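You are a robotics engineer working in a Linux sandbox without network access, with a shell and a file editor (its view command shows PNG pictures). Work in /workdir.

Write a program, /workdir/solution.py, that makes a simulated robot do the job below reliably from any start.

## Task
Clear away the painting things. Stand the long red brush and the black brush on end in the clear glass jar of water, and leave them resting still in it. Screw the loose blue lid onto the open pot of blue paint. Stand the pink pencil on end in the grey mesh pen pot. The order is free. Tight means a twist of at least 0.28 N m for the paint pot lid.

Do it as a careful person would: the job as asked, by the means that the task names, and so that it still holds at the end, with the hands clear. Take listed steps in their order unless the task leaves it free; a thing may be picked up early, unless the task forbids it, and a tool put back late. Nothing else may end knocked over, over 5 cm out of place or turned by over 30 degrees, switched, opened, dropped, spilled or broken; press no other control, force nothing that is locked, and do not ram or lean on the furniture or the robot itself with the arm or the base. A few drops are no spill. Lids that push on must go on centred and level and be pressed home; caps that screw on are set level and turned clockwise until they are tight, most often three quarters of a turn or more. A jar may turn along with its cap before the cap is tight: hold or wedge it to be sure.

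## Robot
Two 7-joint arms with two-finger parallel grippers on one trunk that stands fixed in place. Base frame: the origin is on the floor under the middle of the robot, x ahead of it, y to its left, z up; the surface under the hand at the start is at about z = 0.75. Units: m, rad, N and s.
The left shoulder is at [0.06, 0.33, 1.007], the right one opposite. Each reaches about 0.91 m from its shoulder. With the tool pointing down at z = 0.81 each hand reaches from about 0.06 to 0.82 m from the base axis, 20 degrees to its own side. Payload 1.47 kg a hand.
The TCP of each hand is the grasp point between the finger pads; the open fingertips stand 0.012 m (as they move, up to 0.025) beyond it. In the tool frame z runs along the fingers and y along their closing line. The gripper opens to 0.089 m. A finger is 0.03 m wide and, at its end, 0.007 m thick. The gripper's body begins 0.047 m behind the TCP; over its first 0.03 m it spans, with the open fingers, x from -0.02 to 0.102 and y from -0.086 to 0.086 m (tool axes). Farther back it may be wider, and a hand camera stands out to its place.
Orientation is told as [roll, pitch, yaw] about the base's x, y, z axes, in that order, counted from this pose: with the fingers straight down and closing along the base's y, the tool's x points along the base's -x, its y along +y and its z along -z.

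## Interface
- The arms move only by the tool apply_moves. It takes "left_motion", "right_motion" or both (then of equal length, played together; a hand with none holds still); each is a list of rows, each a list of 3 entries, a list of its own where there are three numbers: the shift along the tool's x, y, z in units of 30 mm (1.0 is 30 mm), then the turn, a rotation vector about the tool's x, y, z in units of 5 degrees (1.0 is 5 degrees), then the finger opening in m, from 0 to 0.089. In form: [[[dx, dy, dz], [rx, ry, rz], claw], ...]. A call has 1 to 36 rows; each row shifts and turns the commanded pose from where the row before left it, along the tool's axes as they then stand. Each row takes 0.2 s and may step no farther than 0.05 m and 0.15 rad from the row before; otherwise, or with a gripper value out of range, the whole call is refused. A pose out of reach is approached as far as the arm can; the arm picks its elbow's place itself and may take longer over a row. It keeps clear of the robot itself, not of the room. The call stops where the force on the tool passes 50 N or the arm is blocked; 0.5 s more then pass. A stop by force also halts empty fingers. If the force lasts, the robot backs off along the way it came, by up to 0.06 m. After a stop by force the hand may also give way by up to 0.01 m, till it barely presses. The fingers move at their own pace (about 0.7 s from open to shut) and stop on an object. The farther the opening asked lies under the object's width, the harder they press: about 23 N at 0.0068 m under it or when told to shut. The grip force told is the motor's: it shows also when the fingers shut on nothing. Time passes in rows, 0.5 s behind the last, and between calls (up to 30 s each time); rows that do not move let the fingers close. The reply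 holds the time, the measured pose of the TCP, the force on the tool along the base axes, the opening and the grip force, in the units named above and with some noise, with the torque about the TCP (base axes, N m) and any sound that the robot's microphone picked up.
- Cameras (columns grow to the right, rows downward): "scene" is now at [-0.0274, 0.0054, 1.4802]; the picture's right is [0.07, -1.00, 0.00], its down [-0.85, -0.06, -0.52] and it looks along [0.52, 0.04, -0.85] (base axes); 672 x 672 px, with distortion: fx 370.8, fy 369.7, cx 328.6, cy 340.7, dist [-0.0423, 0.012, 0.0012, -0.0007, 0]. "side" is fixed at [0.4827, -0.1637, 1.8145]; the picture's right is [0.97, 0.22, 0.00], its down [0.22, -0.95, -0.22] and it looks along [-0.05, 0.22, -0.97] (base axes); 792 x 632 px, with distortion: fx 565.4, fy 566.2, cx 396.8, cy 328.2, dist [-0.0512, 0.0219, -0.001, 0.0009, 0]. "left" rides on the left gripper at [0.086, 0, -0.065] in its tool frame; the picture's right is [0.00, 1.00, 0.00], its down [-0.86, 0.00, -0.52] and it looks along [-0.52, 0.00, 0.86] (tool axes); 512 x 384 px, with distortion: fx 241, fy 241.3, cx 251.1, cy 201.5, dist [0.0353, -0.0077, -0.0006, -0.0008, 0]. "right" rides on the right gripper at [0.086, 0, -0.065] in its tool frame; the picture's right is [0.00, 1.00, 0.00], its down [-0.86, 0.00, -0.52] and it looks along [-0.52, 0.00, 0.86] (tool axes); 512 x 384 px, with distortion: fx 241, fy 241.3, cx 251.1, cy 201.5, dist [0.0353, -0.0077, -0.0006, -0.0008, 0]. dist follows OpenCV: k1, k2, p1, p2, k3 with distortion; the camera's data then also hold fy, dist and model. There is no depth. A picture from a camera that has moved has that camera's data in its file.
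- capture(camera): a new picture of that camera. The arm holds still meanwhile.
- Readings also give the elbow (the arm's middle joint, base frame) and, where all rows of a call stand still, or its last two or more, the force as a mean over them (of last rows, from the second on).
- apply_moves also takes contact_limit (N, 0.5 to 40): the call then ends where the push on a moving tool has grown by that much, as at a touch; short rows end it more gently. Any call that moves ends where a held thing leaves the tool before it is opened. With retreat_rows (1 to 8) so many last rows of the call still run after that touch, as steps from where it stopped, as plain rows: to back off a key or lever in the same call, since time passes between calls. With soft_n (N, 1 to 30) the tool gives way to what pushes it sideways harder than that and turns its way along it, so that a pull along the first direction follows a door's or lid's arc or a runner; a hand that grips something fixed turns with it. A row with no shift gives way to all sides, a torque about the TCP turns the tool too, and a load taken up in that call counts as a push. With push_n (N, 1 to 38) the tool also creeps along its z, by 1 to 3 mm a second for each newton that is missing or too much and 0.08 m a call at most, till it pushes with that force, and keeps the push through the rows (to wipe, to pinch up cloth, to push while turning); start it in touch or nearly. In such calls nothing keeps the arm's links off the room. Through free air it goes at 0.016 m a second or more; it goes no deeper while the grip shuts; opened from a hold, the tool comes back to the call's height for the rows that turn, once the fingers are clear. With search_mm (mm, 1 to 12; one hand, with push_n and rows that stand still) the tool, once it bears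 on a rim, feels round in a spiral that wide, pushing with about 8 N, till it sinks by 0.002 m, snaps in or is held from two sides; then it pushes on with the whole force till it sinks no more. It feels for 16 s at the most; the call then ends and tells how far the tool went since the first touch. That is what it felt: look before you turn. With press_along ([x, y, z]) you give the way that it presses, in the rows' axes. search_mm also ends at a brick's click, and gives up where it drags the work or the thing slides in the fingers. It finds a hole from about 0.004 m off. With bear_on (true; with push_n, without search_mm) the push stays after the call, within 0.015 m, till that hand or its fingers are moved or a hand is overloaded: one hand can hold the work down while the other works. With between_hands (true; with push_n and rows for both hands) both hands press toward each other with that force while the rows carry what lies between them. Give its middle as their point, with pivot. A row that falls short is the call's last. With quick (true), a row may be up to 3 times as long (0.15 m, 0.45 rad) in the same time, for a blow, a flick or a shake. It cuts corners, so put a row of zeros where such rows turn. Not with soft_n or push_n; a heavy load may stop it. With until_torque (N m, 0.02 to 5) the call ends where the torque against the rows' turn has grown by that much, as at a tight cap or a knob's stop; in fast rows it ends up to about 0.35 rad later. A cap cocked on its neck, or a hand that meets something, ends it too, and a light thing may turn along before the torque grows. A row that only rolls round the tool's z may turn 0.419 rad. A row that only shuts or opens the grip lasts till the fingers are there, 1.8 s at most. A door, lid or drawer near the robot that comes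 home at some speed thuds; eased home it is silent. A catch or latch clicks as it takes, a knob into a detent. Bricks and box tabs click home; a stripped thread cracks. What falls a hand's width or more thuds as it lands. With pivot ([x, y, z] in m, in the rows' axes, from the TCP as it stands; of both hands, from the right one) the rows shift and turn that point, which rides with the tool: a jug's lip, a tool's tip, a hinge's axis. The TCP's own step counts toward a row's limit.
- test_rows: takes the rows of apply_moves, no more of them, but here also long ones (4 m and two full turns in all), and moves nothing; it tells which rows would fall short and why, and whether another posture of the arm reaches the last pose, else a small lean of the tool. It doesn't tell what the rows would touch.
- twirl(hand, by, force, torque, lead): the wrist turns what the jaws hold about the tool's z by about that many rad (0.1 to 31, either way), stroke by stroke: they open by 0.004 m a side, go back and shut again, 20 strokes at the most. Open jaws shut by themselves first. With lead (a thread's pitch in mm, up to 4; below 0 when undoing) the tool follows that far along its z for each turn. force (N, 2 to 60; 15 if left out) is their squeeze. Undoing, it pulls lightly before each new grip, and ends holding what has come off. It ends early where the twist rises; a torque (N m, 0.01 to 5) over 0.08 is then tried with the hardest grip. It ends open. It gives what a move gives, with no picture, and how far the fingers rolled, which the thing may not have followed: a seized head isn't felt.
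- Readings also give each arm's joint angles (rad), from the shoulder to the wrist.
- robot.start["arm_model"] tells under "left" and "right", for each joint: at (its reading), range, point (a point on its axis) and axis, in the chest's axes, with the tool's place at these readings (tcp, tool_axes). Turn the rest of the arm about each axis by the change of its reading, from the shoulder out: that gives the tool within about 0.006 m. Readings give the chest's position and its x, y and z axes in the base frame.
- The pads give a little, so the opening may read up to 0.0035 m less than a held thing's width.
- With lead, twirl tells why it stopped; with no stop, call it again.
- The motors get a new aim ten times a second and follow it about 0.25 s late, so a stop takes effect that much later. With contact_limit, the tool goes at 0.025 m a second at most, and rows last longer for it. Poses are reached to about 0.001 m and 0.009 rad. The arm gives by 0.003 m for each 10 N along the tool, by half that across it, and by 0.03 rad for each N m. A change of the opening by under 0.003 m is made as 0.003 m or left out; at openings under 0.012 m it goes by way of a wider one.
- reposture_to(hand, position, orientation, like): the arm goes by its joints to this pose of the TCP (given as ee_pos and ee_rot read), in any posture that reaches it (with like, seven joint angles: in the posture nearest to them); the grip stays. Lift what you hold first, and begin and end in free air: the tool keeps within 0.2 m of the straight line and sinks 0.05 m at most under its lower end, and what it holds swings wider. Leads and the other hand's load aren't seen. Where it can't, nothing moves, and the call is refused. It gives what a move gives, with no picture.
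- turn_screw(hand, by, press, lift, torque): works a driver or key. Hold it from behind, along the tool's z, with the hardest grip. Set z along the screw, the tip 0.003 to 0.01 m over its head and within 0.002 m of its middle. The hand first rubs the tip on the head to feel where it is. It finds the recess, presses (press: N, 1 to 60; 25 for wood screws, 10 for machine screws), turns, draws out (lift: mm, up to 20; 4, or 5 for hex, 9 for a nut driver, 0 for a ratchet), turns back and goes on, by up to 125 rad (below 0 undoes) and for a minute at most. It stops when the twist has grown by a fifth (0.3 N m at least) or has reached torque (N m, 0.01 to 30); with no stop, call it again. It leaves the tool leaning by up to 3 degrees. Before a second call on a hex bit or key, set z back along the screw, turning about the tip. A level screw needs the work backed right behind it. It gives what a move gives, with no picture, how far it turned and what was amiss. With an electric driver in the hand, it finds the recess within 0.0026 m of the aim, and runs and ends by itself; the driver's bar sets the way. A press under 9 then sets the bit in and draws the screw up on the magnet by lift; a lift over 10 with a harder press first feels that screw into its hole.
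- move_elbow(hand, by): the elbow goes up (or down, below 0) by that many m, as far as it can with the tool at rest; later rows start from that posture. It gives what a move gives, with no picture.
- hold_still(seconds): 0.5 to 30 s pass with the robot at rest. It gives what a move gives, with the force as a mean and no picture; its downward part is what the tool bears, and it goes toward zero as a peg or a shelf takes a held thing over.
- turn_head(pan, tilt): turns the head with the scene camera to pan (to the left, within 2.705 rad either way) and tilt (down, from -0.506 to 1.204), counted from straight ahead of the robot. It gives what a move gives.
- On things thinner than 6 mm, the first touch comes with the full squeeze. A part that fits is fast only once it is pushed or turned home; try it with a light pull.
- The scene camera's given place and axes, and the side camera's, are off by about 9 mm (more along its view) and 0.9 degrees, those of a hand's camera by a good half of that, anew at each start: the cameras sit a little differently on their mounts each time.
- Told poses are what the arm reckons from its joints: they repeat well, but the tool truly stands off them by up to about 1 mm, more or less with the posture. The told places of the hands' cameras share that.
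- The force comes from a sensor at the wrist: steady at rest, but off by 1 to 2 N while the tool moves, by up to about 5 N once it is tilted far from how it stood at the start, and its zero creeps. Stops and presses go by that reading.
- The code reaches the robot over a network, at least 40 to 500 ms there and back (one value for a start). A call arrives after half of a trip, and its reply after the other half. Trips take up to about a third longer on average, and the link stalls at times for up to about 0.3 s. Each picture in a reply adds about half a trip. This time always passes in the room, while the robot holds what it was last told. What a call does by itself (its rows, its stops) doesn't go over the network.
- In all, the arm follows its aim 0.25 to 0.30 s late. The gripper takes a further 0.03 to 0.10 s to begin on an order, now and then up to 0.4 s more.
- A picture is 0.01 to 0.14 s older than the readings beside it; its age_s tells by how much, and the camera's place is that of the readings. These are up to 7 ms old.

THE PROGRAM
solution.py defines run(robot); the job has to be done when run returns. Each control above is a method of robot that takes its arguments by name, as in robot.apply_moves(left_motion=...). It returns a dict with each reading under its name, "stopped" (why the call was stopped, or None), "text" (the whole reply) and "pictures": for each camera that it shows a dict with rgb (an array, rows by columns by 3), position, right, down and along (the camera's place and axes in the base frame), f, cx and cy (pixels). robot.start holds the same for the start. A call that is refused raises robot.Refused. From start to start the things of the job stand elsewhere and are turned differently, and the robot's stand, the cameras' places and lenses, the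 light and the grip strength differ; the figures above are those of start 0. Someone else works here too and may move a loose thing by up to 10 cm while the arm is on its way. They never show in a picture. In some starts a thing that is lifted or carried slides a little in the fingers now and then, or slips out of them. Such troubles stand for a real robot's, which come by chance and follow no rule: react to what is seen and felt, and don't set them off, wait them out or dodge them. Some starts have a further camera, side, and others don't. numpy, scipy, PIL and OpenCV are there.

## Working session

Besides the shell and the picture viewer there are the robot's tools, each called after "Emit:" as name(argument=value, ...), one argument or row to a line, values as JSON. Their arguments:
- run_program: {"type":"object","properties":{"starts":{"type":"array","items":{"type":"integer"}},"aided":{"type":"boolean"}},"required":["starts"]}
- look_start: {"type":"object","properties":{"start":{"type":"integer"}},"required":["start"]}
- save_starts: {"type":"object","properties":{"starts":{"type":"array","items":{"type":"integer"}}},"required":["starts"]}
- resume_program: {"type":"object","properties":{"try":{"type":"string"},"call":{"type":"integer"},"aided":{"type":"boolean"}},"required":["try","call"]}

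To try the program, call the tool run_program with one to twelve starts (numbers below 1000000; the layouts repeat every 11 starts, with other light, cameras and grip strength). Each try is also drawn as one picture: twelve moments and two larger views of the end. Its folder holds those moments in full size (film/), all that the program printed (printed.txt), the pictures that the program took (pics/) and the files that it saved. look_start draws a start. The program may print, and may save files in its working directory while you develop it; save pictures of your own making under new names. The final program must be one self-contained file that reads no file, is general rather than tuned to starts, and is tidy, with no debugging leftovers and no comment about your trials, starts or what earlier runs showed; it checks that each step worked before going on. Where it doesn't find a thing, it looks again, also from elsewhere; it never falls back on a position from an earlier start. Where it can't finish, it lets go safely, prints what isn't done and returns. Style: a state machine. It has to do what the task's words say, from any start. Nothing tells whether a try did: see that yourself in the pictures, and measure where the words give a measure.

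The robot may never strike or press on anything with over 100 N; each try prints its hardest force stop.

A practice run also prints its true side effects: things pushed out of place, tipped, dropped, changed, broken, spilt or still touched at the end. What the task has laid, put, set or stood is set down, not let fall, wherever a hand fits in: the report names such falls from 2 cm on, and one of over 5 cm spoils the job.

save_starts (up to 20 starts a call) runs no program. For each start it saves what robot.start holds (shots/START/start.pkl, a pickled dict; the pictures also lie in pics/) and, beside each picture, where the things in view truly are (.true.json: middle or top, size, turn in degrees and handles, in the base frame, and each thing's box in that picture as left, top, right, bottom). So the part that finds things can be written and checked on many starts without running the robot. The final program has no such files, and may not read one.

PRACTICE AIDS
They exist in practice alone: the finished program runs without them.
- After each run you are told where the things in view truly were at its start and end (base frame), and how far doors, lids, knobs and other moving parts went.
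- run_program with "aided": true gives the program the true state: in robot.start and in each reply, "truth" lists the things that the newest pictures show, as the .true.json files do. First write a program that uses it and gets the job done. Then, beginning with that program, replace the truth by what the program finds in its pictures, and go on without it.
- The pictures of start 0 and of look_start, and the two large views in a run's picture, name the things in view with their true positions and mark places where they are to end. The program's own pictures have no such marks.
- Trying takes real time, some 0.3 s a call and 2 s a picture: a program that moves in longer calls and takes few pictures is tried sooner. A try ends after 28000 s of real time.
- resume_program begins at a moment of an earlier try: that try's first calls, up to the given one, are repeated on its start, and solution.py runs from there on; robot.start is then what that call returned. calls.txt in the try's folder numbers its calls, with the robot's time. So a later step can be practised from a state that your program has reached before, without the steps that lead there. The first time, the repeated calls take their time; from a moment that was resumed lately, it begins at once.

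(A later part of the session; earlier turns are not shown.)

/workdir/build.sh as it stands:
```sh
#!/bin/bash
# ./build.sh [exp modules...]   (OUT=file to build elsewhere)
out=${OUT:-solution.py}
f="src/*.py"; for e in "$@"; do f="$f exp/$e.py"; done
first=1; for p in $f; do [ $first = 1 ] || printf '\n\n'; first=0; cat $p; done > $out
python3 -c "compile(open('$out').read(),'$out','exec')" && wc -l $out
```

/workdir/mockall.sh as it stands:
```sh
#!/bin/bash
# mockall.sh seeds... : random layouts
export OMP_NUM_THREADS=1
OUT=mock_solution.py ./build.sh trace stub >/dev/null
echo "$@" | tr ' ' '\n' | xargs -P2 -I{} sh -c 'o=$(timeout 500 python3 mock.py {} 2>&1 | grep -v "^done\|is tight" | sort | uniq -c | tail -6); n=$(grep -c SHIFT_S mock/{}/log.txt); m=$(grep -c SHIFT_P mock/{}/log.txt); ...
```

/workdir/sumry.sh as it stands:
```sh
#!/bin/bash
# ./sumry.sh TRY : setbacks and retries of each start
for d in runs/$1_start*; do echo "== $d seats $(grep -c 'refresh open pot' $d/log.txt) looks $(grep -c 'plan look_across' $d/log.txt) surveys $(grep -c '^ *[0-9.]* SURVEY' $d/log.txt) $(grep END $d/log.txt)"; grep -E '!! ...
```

Emit:
run_program(
  starts=[45,46,47,48,49,50,51,52,53,54,55],
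)

```text
start 45: the program ran to its end; ended at 368 s after 227 calls; force stops 0; side effects: none; picture: runs/022_start45/film.png
truly, at the start (base frame, m): art brush middle [0.589, 0.292, 0.755], turned -98.0 degrees; rinsing jar middle [0.496, -0.029, 0.794], turned -99.0 degrees; paste brush middle [0.503, -0.431, 0.754], turned -5.0 degrees; paint pot middle [0.642, 0.085, 0.775], turned 151.0 degrees; coloured pencil middle [0.697, -0.035, 0.753], turned -33.0 degrees; pen pot middle [0.566, -0.221, 0.799], turned -149.0 degrees; paint pot lid middle [0.5, 0.15, 0.756], turned -90.0 degrees
truly, at the end (base frame, m): art brush middle [0.508, -0.056, 0.852], turned 126.0 degrees; rinsing jar middle [0.496, -0.029, 0.794], turned -99.0 degrees; paste brush middle [0.491, -0.012, 0.831], turned -73.0 degrees; paint pot middle [0.648, 0.084, 0.775], turned 133.0 degrees; coloured pencil middle [0.567, -0.213, 0.815], turned -96.0 degrees; pen pot middle [0.566, -0.221, 0.799], turned -149.0 degrees
truly, parts that move: black binder clip upper wire turns from 0 (shut) to 160 (open) degrees: -0 at the start, -0 to -0 on the way, -0 at the end; black binder clip jaw turns from 0 (shut) to 38 (open) degrees: -0 at the start, -0 to -0 on the way, -0 at the end; black binder clip lower wire turns from 0 (shut) to 160 (open) degrees: -0 at the start, -0 to -0 on the way, -0 at the end; hot glue rod slides from 0 (shut) to 45 (open) mm: 0 at the start, 0 to 0 on the way, 0 at the end; glue gun trigger slides from 0 (shut) to 10 (open) mm: -0 at the start, -0 to -0 on the way, -0 at the end
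the lid is tight at a twist of 0.48 N m
done: screw the lid tight onto the paint pot
done: stand the pencil in the pen pot
done: stand the black brush in the jar
done: stand the red brush in the jar

start 46: the program ran to its end; ended at 420 s after 255 calls; force stops 0; side effects: none; picture: runs/022_start46/film.png
truly, at the start (base frame, m): art brush middle [0.624, 0.241, 0.755], turned 137.0 degrees; rinsing jar middle [0.669, -0.089, 0.794], turned 104.0 degrees; paste brush middle [0.63, -0.512, 0.754], turned -43.0 degrees; paint pot middle [0.555, -0.061, 0.775], turned 73.0 degrees; coloured pencil middle [0.746, -0.196, 0.753], turned -27.0 degrees; pen pot middle [0.604, -0.33, 0.799], turned -2.0 degrees; paint pot lid middle [0.55, 0.1, 0.756], turned -90.0 degrees
truly, at the end (base frame, m): art brush middle [0.668, -0.06, 0.852], turned -100.0 degrees; rinsing jar middle [0.669, -0.089, 0.794], turned 104.0 degrees; paste brush middle [0.674, -0.072, 0.831], turned -104.0 degrees; paint pot middle [0.557, -0.065, 0.775], turned 58.0 degrees; coloured pencil middle [0.609, -0.324, 0.815], turned -121.0 degrees; pen pot middle [0.604, -0.33, 0.799], turned -2.0 degrees
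truly, parts that move: black binder clip jaw turns from 0 (shut) to 38 (open) degrees: -0 at the start, -0 to -0 on the way, -0 at the end; black binder clip upper wire turns from 0 (shut) to 160 (open) degrees: -0 at the start, -0 to -0 on the way, -0 at the end; black binder clip lower wire turns from 0 (shut) to 160 (open) degrees: -0 at the start, -0 to -0 on the way, -0 at the end; hot glue rod slides from 0 (shut) to 45 (open) mm: 0 at the start, 0 to 0 on the way, 0 at the end; glue gun trigger slides from 0 (shut) to 10 (open) mm: -0 at the start, -0 to -0 on the way, -0 at the end
the lid is tight at a twist of 0.47 N m
TAKE_STICK: the right arm was stopped: stopped in row 4 (right hand): the held thing left the tool; the commanded pose is now the measured one
done: screw the lid tight onto the paint pot
done: stand the pencil in the pen pot
done: stand the black brush in the jar
done: stand the red brush in the jar

start 47: the program ran to its end; ended at 409 s after 243 calls; force stops 0; side effects: none; picture: runs/022_start47/film.png
truly, at the start (base frame, m): art brush middle [0.564, 0.3, 0.755], turned 51.0 degrees; rinsing jar middle [0.695, -0.025, 0.794], turned -170.0 degrees; paste brush middle [0.542, -0.378, 0.754], turned 133.0 degrees; paint pot middle [0.435, -0.009, 0.775], turned 68.0 degrees; coloured pencil middle [0.688, -0.178, 0.753], turned -143.0 degrees; pen pot middle [0.417, -0.242, 0.799], turned 93.0 degrees; paper swim ring middle [0.685, -0.265, 0.75], its own corners [[0.674, -0.254, 0.75], [0.674, -0.276, 0.75], [0.696, -0.276, 0.75], [0.696, -0.254, 0.75]], 100% lying open; paper swim ring middle [0.68, -0.335, 0.75], its own corners [[0.669, -0.324, 0.75], [0.669, -0.346, 0.75], [0.691, -0.346, 0.75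], [0.691, -0.325, 0.75]], 100% lying open
truly, at the end (base frame, m): art brush middle [0.704, -0.053, 0.851], turned 110.0 degrees; rinsing jar middle [0.695, -0.025, 0.794], turned -170.0 degrees; paste brush middle [0.702, -0.008, 0.832], turned -93.0 degrees; paint pot middle [0.437, -0.011, 0.775], turned 53.0 degrees; coloured pencil middle [0.417, -0.252, 0.817], turned -84.0 degrees; pen pot middle [0.417, -0.242, 0.799], turned 93.0 degrees
truly, parts that move: black binder clip upper wire turns from 0 (shut) to 160 (open) degrees: -0 at the start, -0 to -0 on the way, -0 at the end; black binder clip jaw turns from 0 (shut) to 38 (open) degrees: -0 at the start, -0 to -0 on the way, -0 at the end; black binder clip lower wire turns from 0 (shut) to 160 (open) degrees: -0 at the start, -0 to -0 on the way, -0 at the end; hot glue rod slides from 0 (shut) to 45 (open) mm: 0 at the start, 0 to 0 on the way, 0 at the end; glue gun trigger slides from 0 (shut) to 10 (open) mm: -0 at the start, -0 to -0 on the way, -0 at the end
the lid is tight at a twist of 0.46 N m
done: screw the lid tight onto the paint pot
done: stand the pencil in the pen pot
done: stand the black brush in the jar
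done: stand the red brush in the jar

start 48: the program ran to its end; ended at 359 s after 230 calls; force stops 0; side effects: none; picture: runs/022_start48/film.png
truly, at the start (base frame, m): art brush middle [0.595, 0.184, 0.755], turned -14.0 degrees; rinsing jar middle [0.506, -0.05, 0.794], turned -168.0 degrees; paste brush middle [0.641, -0.309, 0.754], turned 35.0 degrees; paint pot middle [0.68, 0.031, 0.775], turned 68.0 degrees; coloured pencil middle [0.724, -0.159, 0.753], turned 3.0 degrees; pen pot middle [0.499, -0.211, 0.799], turned -76.0 degrees; paint pot lid middle [0.55, 0.1, 0.756], turned -90.0 degrees
truly, at the end (base frame, m): art brush middle [0.524, -0.073, 0.852], turned 143.0 degrees; rinsing jar middle [0.506, -0.05, 0.794], turned -168.0 degrees; paste brush middle [0.521, -0.061, 0.831], turned 145.0 degrees; paint pot middle [0.683, 0.026, 0.775], turned 40.0 degrees; coloured pencil middle [0.501, -0.203, 0.815], turned -96.0 degrees; pen pot middle [0.499, -0.211, 0.799], turned -76.0 degrees
truly, parts that move: black binder clip jaw turns from 0 (shut) to 38 (open) degrees: -0 at the start, -0 to -0 on the way, -0 at the end; black binder clip upper wire turns from 0 (shut) to 160 (open) degrees: -0 at the start, -0 to -0 on the way, -0 at the end; black binder clip lower wire turns from 0 (shut) to 160 (open) degrees: -0 at the start, -0 to -0 on the way, -0 at the end; hot glue rod slides from 0 (shut) to 45 (open) mm: 0 at the start, 0 to 0 on the way, 0 at the end; glue gun switch slides from 0 (shut) to 8 (open) mm: 0 at the start, 0 to 0 on the way, 0 at the end
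the lid is tight at a twist of 0.47 N m
done: screw the lid tight onto the paint pot
done: stand the pencil in the pen pot
done: stand the black brush in the jar
done: stand the red brush in the jar

start 49: the program ran to its end; ended at 350 s after 250 calls; force stops 0; side effects: none; picture: runs/022_start49/film.png
truly, at the start (base frame, m): art brush middle [0.538, 0.423, 0.755], turned 93.0 degrees; rinsing jar middle [0.601, 0.029, 0.794], turned 52.0 degrees; paste brush middle [0.446, -0.266, 0.754], turned -133.0 degrees; paint pot middle [0.462, 0.041, 0.775], turned 93.0 degrees; coloured pencil middle [0.693, -0.139, 0.753], turned 5.0 degrees; pen pot middle [0.441, -0.092, 0.799], turned -64.0 degrees; paint pot lid middle [0.5, 0.2, 0.756], turned -90.0 degrees
truly, at the end (base frame, m): art brush middle [0.613, 0.055, 0.853], turned -96.0 degrees; rinsing jar middle [0.601, 0.029, 0.794], turned 52.0 degrees; paste brush middle [0.596, 0.047, 0.831], turned -82.0 degrees; paint pot middle [0.464, 0.035, 0.775], turned 67.0 degrees; coloured pencil middle [0.44, -0.084, 0.815], turned -80.0 degrees; pen pot middle [0.441, -0.092, 0.799], turned -64.0 degrees
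truly, parts that move: black binder clip upper wire turns from 0 (shut) to 160 (open) degrees: -0 at the start, -0 to -0 on the way, -0 at the end; black binder clip jaw turns from 0 (shut) to 38 (open) degrees: -0 at the start, -0 to -0 on the way, -0 at the end; black binder clip lower wire turns from 0 (shut) to 160 (open) degrees: -0 at the start, -0 to -0 on the way, -0 at the end; hot glue rod slides from 0 (shut) to 45 (open) mm: 0 at the start, 0 to 0 on the way, 0 at the end; glue gun switch slides from 0 (shut) to 8 (open) mm: 0 at the start, 0 to 0 on the way, 0 at the end
the lid is tight at a twist of 0.41 N m
done: screw the lid tight onto the paint pot
done: stand the pencil in the pen pot
done: stand the black brush in the jar
done: stand the red brush in the jar

start 50: the program ran to its end; ended at 369 s after 252 calls; force stops 0; side effects: none; picture: runs/022_start50/film.png
truly, at the start (base frame, m): art brush middle [0.656, 0.194, 0.755], turned -4.0 degrees; rinsing jar middle [0.533, -0.192, 0.794], turned 69.0 degrees; paste brush middle [0.517, -0.507, 0.754], turned -15.0 degrees; paint pot middle [0.529, -0.029, 0.775], turned 31.0 degrees; coloured pencil middle [0.752, -0.223, 0.753], turned 66.0 degrees; pen pot middle [0.607, -0.412, 0.799], turned 81.0 degrees; paint pot lid middle [0.55, 0.1, 0.756], turned -90.0 degrees
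truly, at the end (base frame, m): art brush middle [0.543, -0.219, 0.851], turned 114.0 degrees; rinsing jar middle [0.533, -0.192, 0.794], turned 69.0 degrees; paste brush middle [0.536, -0.174, 0.832], turned -83.0 degrees; paint pot middle [0.526, -0.034, 0.775], turned -3.0 degrees; coloured pencil middle [0.605, -0.401, 0.816], turned -127.0 degrees; pen pot middle [0.607, -0.412, 0.799], turned 81.0 degrees
truly, parts that move: black binder clip jaw turns from 0 (shut) to 38 (open) degrees: -0 at the start, -0 to -0 on the way, -0 at the end; black binder clip upper wire turns from 0 (shut) to 160 (open) degrees: -0 at the start, -0 to -0 on the way, -0 at the end; black binder clip lower wire turns from 0 (shut) to 160 (open) degrees: -0 at the start, -0 to -0 on the way, -0 at the end; hot glue rod slides from 0 (shut) to 45 (open) mm: 0 at the start, 0 to 0 on the way, 0 at the end; glue gun switch slides from 0 (shut) to 8 (open) mm: 0 at the start, 0 to 0 on the way, 0 at the end; glue gun trigger slides from 0 (shut) to 10 (open) mm: -0 at the start, -0 to -0 on the way, -0 at the end
the lid is tight at a twist of 0.48 N m
done: screw the lid tight onto the paint pot
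done: stand the pencil in the pen pot
done: stand the black brush in the jar
done: stand the red brush in the jar

start 51: the program ran to its end; ended at 387 s after 255 calls; force stops 0; side effects: none; picture: runs/022_start51/film.png
truly, at the start (base frame, m): art brush middle [0.589, 0.325, 0.755], turned 140.0 degrees; rinsing jar middle [0.541, 0.112, 0.794], turned -32.0 degrees; paste brush middle [0.349, -0.348, 0.754], turned 99.0 degrees; paint pot middle [0.375, 0.041, 0.775], turned -140.0 degrees; coloured pencil middle [0.6, -0.134, 0.753], turned -138.0 degrees; pen pot middle [0.421, -0.175, 0.799], turned 29.0 degrees; paint pot lid middle [0.45, 0.15, 0.756], turned -90.0 degrees; paper swim ring middle [0.635, -0.265, 0.75], its own corners [[0.624, -0.254, 0.75], [0.624, -0.276, 0.75], [0.646, -0.276, 0.75], [0.646, -0.254, 0.75]], 100% lying open; paper swim ring middle [0.63, -0.335, 0.75], its own corners [[0.619, -0.324, 0.75], [0.619, -0.346, 0.75], [0.641, -0.346, 0.75], [0.641, -0.325, 0.75]], 100% lying open; wooden parasol stand middle [0.7, -0.295, 0.763], turned -90.0 degrees
truly, at the end (base frame, m): art brush middle [0.55, 0.139, 0.851], turned -113.0 degrees; rinsing jar middle [0.541, 0.112, 0.794], turned -32.0 degrees; paste brush middle [0.553, 0.127, 0.832], turned -109.0 degrees; paint pot middle [0.377, 0.038, 0.775], turned -161.0 degrees; coloured pencil middle [0.426, -0.184, 0.817], turned -59.0 degrees; pen pot middle [0.421, -0.175, 0.799], turned 29.0 degrees
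truly, parts that move: black binder clip upper wire turns from 0 (shut) to 160 (open) degrees: -0 at the start, -0 to -0 on the way, -0 at the end; black binder clip jaw turns from 0 (shut) to 38 (open) degrees: -0 at the start, -0 to -0 on the way, -0 at the end; black binder clip lower wire turns from 0 (shut) to 160 (open) degrees: -0 at the start, -0 to -0 on the way, -0 at the end
the lid is tight at a twist of 0.50 N m
TAKE_STICK: the fingers did not close on the black brush
done: screw the lid tight onto the paint pot
done: stand the pencil in the pen pot
done: stand the black brush in the jar
done: stand the red brush in the jar

start 52: the program ran to its end; ended at 338 s after 230 calls; force stops 0; side effects: none; picture: runs/022_start52/film.png
truly, at the start (base frame, m): art brush middle [0.516, 0.374, 0.755], turned -162.0 degrees; rinsing jar middle [0.548, 0.021, 0.794], turned -39.0 degrees; paste brush middle [0.371, -0.052, 0.754], turned 53.0 degrees; paint pot middle [0.392, 0.093, 0.775], turned 125.0 degrees; coloured pencil middle [0.605, -0.087, 0.753], turned 2.0 degrees; pen pot middle [0.457, -0.271, 0.799], turned 2.0 degrees; paint pot lid middle [0.45, 0.2, 0.756], turned -90.0 degrees
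truly, at the end (base frame, m): art brush middle [0.546, -0.008, 0.851], turned 76.0 degrees; rinsing jar middle [0.548, 0.021, 0.794], turned -39.0 degrees; paste brush middle [0.538, 0.005, 0.831], turned 73.0 degrees; paint pot middle [0.394, 0.092, 0.775], turned 112.0 degrees; coloured pencil middle [0.457, -0.263, 0.815], turned -97.0 degrees; pen pot middle [0.457, -0.271, 0.799], turned 2.0 degrees
truly, parts that move: black binder clip upper wire turns from 0 (shut) to 160 (open) degrees: -0 at the start, -0 to -0 on the way, -0 at the end; black binder clip jaw turns from 0 (shut) to 38 (open) degrees: -0 at the start, -0 to -0 on the way, -0 at the end; black binder clip lower wire turns from 0 (shut) to 160 (open) degrees: -0 at the start, -0 to -0 on the way, -0 at the end; hot glue rod slides from 0 (shut) to 45 (open) mm: 0 at the start, 0 to 0 on the way, 0 at the end; glue gun trigger slides from 0 (shut) to 10 (open) mm: -0 at the start, -0 to -0 on the way, -0 at the end
the lid is tight at a twist of 0.47 N m
done: screw the lid tight onto the paint pot
done: stand the pencil in the pen pot
done: stand the black brush in the jar
done: stand the red brush in the jar

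start 53: the program ran to its end; ended at 339 s after 225 calls; force stops 0; side effects: none; picture: runs/022_start53/film.png
truly, at the start (base frame, m): art brush middle [0.544, 0.334, 0.755], turned 170.0 degrees; rinsing jar middle [0.631, 0.051, 0.794], turned 173.0 degrees; paste brush middle [0.531, -0.249, 0.754], turned 71.0 degrees; paint pot middle [0.483, 0.069, 0.775], turned 36.0 degrees; coloured pencil middle [0.673, -0.076, 0.753], turned 60.0 degrees; pen pot middle [0.376, -0.125, 0.799], turned 66.0 degrees; paint pot lid middle [0.45, 0.2, 0.756], turned -90.0 degrees; paper swim ring middle [0.635, -0.215, 0.75], its own corners [[0.624, -0.204, 0.75], [0.624, -0.226, 0.75], [0.646, -0.226, 0.75], [0.646, -0.204, 0.75]], 100% lying open; paper swim ring middle [0.63, -0.285, 0.75], its own corners [[0.619, -0.274, 0.75], [0.619, -0.296, 0.75], [0.641, -0.296, 0.75], [0.641, -0.275, 0.75]], 100% lying open; wooden parasol stand middle [0.7, -0.245, 0.763], turned -90.0 degrees
truly, at the end (base frame, m): art brush middle [0.657, 0.039, 0.851], turned 163.0 degrees; rinsing jar middle [0.631, 0.051, 0.794], turned 173.0 degrees; paste brush middle [0.65, 0.05, 0.831], turned 166.0 degrees; paint pot middle [0.486, 0.067, 0.775], turned 22.0 degrees; coloured pencil middle [0.382, -0.131, 0.815], turned 122.0 degrees; pen pot middle [0.376, -0.125, 0.799], turned 66.0 degrees
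truly, parts that move: black binder clip upper wire turns from 0 (shut) to 160 (open) degrees: -0 at the start, -0 to -0 on the way, -0 at the end; black binder clip jaw turns from 0 (shut) to 38 (open) degrees: -0 at the start, -0 to -0 on the way, -0 at the end; black binder clip lower wire turns from 0 (shut) to 160 (open) degrees: -0 at the start, -0 to -0 on the way, -0 at the end; hot glue rod slides from 0 (shut) to 45 (open) mm: 0 at the start, 0 to 0 on the way, 0 at the end; glue gun switch slides from 0 (shut) to 8 (open) mm: 0 at the start, 0 to 0 on the way, 0 at the end; glue gun trigger slides from 0 (shut) to 10 (open) mm: -0 at the start, -0 to -0 on the way, -0 at the end
the lid is tight at a twist of 0.50 N m
done: screw the lid tight onto the paint pot
done: stand the pencil in the pen pot
done: stand the black brush in the jar
done: stand the red brush in the jar

start 54: the program ran to its end; ended at 486 s after 268 calls; force stops 0; side effects: none; picture: runs/022_start54/film.png
truly, at the start (base frame, m): art brush middle [0.444, 0.431, 0.755], turned -44.0 degrees; rinsing jar middle [0.501, 0.025, 0.794], turned 127.0 degrees; paste brush middle [0.644, -0.319, 0.754], turned -178.0 degrees; paint pot middle [0.639, 0.13, 0.775], turned 135.0 degrees; coloured pencil middle [0.656, -0.124, 0.753], turned 136.0 degrees; pen pot middle [0.486, -0.323, 0.799], turned -103.0 degrees; paint pot lid middle [0.5, 0.2, 0.756], turned -90.0 degrees
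truly, at the end (base frame, m): art brush middle [0.515, -0.001, 0.852], turned 106.0 degrees; rinsing jar middle [0.501, 0.025, 0.794], turned 127.0 degrees; paste brush middle [0.494, 0.041, 0.831], turned -74.0 degrees; paint pot middle [0.644, 0.131, 0.775], turned 108.0 degrees; coloured pencil middle [0.491, -0.301, 0.823], turned 82.0 degrees; pen pot middle [0.486, -0.322, 0.799], turned -104.0 degrees
truly, parts that move: black binder clip upper wire turns from 0 (shut) to 160 (open) degrees: -0 at the start, -0 to -0 on the way, -0 at the end; black binder clip jaw turns from 0 (shut) to 38 (open) degrees: -0 at the start, -0 to -0 on the way, -0 at the end; black binder clip lower wire turns from 0 (shut) to 160 (open) degrees: -0 at the start, -0 to -0 on the way, -0 at the end; hot glue rod slides from 0 (shut) to 45 (open) mm: 0 at the start, 0 to 0 on the way, 0 at the end; glue gun trigger slides from 0 (shut) to 10 (open) mm: -0 at the start, -0 to -0 on the way, -0 at the end
the lid is tight at a twist of 0.46 N m
STAND_STICK: found no way to the jar
done: screw the lid tight onto the paint pot
done: stand the pencil in the pen pot
done: stand the black brush in the jar
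done: stand the red brush in the jar

start 55: the program ran to its end; ended at 406 s after 267 calls; force stops 0; side effects: none; picture: runs/022_start55/film.png
truly, at the start (base frame, m): art brush middle [0.508, 0.383, 0.755], turned 42.0 degrees; rinsing jar middle [0.44, 0.105, 0.794], turned 127.0 degrees; paste brush middle [0.569, -0.177, 0.754], turned 178.0 degrees; paint pot middle [0.689, 0.089, 0.775], turned 27.0 degrees; coloured pencil middle [0.718, -0.114, 0.753], turned -123.0 degrees; pen pot middle [0.574, -0.26, 0.799], turned -142.0 degrees; paint pot lid middle [0.5, 0.2, 0.756], turned -90.0 degrees
truly, at the end (base frame, m): art brush middle [0.444, 0.133, 0.851], turned -88.0 degrees; rinsing jar middle [0.44, 0.105, 0.794], turned 127.0 degrees; paste brush middle [0.427, 0.12, 0.832], turned -73.0 degrees; paint pot middle [0.69, 0.088, 0.775], turned 17.0 degrees; coloured pencil middle [0.579, -0.24, 0.823], turned 79.0 degrees; pen pot middle [0.574, -0.26, 0.799], turned -142.0 degrees
truly, parts that move: black binder clip upper wire turns from 0 (shut) to 160 (open) degrees: -0 at the start, -0 to -0 on the way, -0 at the end; black binder clip jaw turns from 0 (shut) to 38 (open) degrees: -0 at the start, -0 to -0 on the way, -0 at the end; black binder clip lower wire turns from 0 (shut) to 160 (open) degrees: -0 at the start, -0 to -0 on the way, -0 at the end; hot glue rod slides from 0 (shut) to 45 (open) mm: 0 at the start, 0 to 0 on the way, 0 at the end; glue gun switch slides from 0 (shut) to 8 (open) mm: 0 at the start, 0 to 0 on the way, 0 at the end; glue gun trigger slides from 0 (shut) to 10 (open) mm: -0 at the start, -0 to -0 on the way, -0 at the end
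the lid is tight at a twist of 0.47 N m
done: screw the lid tight onto the paint pot
done: stand the pencil in the pen pot
done: stand the black brush in the jar
done: stand the red brush in the jar
```

```bash
cd /workdir; rm -rf src_022; cp -r src src_022; ./sumry.sh 022; grep -B22 -A3 'found no way to the jar' runs/022_start54/log.txt | cut -c1-200; grep -B4 -A10 'did not close' runs/022_start51/log.txt | cut -c1-220
```

```text
== runs/022_start45 seats 1 looks 3 surveys 2  367.7 END cpu 32
== runs/022_start46 seats 1 looks 3 surveys 3  420.2 END cpu 40
 251.6 !! Setback('the right arm was stopped: stopped in row 4 (right hand): the held thing left the tool; the commanded pose is now the measured one')
 354.2    refused reposture_to it found no way there; nothing moved
== runs/022_start47 seats 2 looks 3 surveys 2  409.2 END cpu 33
 275.9    refused reposture_to it found no way there; nothing moved
 332.3    refused reposture_to it found no way there; nothing moved
== runs/022_start48 seats 1 looks 3 surveys 2  358.8 END cpu 34
== runs/022_start49 seats 1 looks 3 surveys 2  350.2 END cpu 32
 288.2    refused reposture_to it found no way there; nothing moved
== runs/022_start50 seats 1 looks 3 surveys 2  368.8 END cpu 41
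 190.6    refused reposture_to it found no way there; nothing moved
 295.7    refused reposture_to it found no way there; nothing moved
== runs/022_start51 seats 1 looks 3 surveys 3  386.8 END cpu 38
 218.7 !! Setback('the fingers did not close on the black brush')
 270.3    refused reposture_to it found no way there; nothing moved
 324.7    refused reposture_to it found no way there; nothing moved
== runs/022_start52 seats 1 looks 3 surveys 2  337.9 END cpu 32
 275.5    refused reposture_to it found no way there; nothing moved
== runs/022_start53 seats 1 looks 3 surveys 2  338.8 END cpu 31
== runs/022_start54 seats 1 looks 4 surveys 3  486.3 END cpu 43
 283.1    noplan stand 0 [] []
 283.1 !! Setback('found no way to the jar')
 410.8    refused reposture_to it found no way there; nothing moved
== runs/022_start55 seats 2 looks 3 surveys 3  406.2 END cpu 42
 191.6    refused reposture_to it found no way there; nothing moved
 224.5 SHIFT_STICK black brush call 158 cpu 20
 346.0    refused reposture_to it found no way there; nothing moved
 218.6        refresh pen pot True pen pot [4.7 1.4]
 229.2    view 26 left _insert call 137
 236.1 CHECK_STICK pencil call 141 cpu 17
 238.4    view 27 left check call 143
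 238.4    view 28 right check call 144
 238.4        find_standing 1.46 [0.66, 0.81]
 242.1    view 29 left check call 146
 242.1    view 30 right check call 147
 242.1        find_standing 1.46 [0.66, 0.81]
 242.1 CHOOSE pencil call 147 cpu 18
 242.1 TAKE_STICK black brush call 147 cpu 18
 250.2    plan reach_for right n 6 rank 0 cost 2.01 route 1.47 [0.11 0.   0.   0.  ]
 250.2    view 31 right reach_for call 151
 250.2        refresh black brush True black brush [-3.9  0.1  0. ]
 261.7        touch sank 13.5 calls 3 F [1.1 0.  2.2] at [-4.8 14.3]
 264.9 STAND_STICK black brush call 158 cpu 19
 274.6    plan stand right n 88 rank 0 cost 2.19 route 1.74 [ 5.9341 -0.014   0.    ]
 279.2    plan look_across left n 56 rank 0 cost 2.51 route 2.29 [0.4836 0.1649 0.95  ]
 279.2    view 32 left look_across call 164
 279.2        find_held 0.43 foot-guess [ 5.   0.  -1.6]
 279.2        refresh jar True jar [ 2.3 -0.1]
 283.1    noplan stand 0 [] []
 283.1 !! Setback('found no way to the jar')
 283.1 RECOVER black brush call 165 cpu 21
 293.2    plan lay_down right n 44 rank 0 cost 1.96 route 1.52 [ 0.56   -0.09    0.9018]
 293.2    view 33 right lay_down call 171
 207.4    plan reach_for right n 4 rank 0 cost 1.04 route 0.00 [0.116 0.    0.    0.   ]
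 207.4    view 31 right reach_for call 149
 207.4        refresh black brush True black brush [-0.2 -0.8  0. ]
 217.2        touch sank 13.5 calls 3 F [-0.9  0.5  3.9] at [-17.2   3.4]
 218.7 !! Setback('the fingers did not close on the black brush')
 218.7 RECOVER black brush call 155 cpu 18
 233.7 CALIBRATE black brush call 160 cpu 18
 233.7 SURVEY black brush call 160 cpu 18
 237.4    view 32 left look_down call 163
 240.0    view 33 left look_down call 165
 245.4    view 34 right look_down call 168
 247.3    view 35 right look_down call 170
 247.3    scene jar [0.542 0.11 ] pen pot [ 0.419 -0.176] closed pot [0.376 0.036] | pencil [ 0.425 -0.181]UP black brush [ 0.396 -0.399] red brush [0.59  0.322]
 247.3 CHOOSE black brush call 170 cpu 24
 247.3 TAKE_STICK black brush call 170 cpu 24
```

View /workdir/runs/022_start54/film.png

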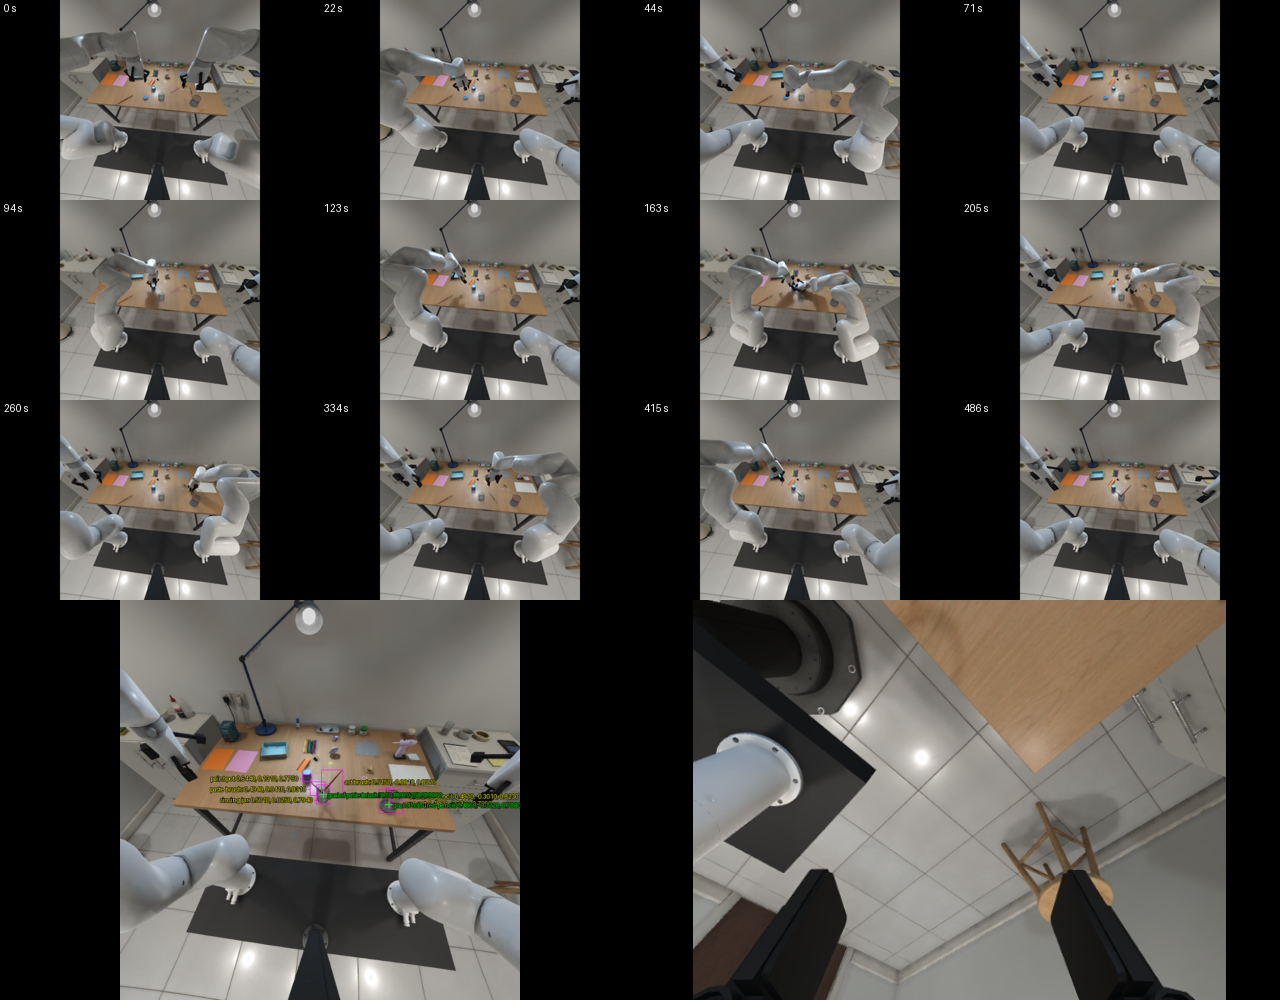

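```bash
cd /workdir && (SPREAD=0.1 nohup ./mockall.sh $(seq 200 259) > mock_a.txt 2>&1 &) ; sleep 2; echo started
```

```text
started
```

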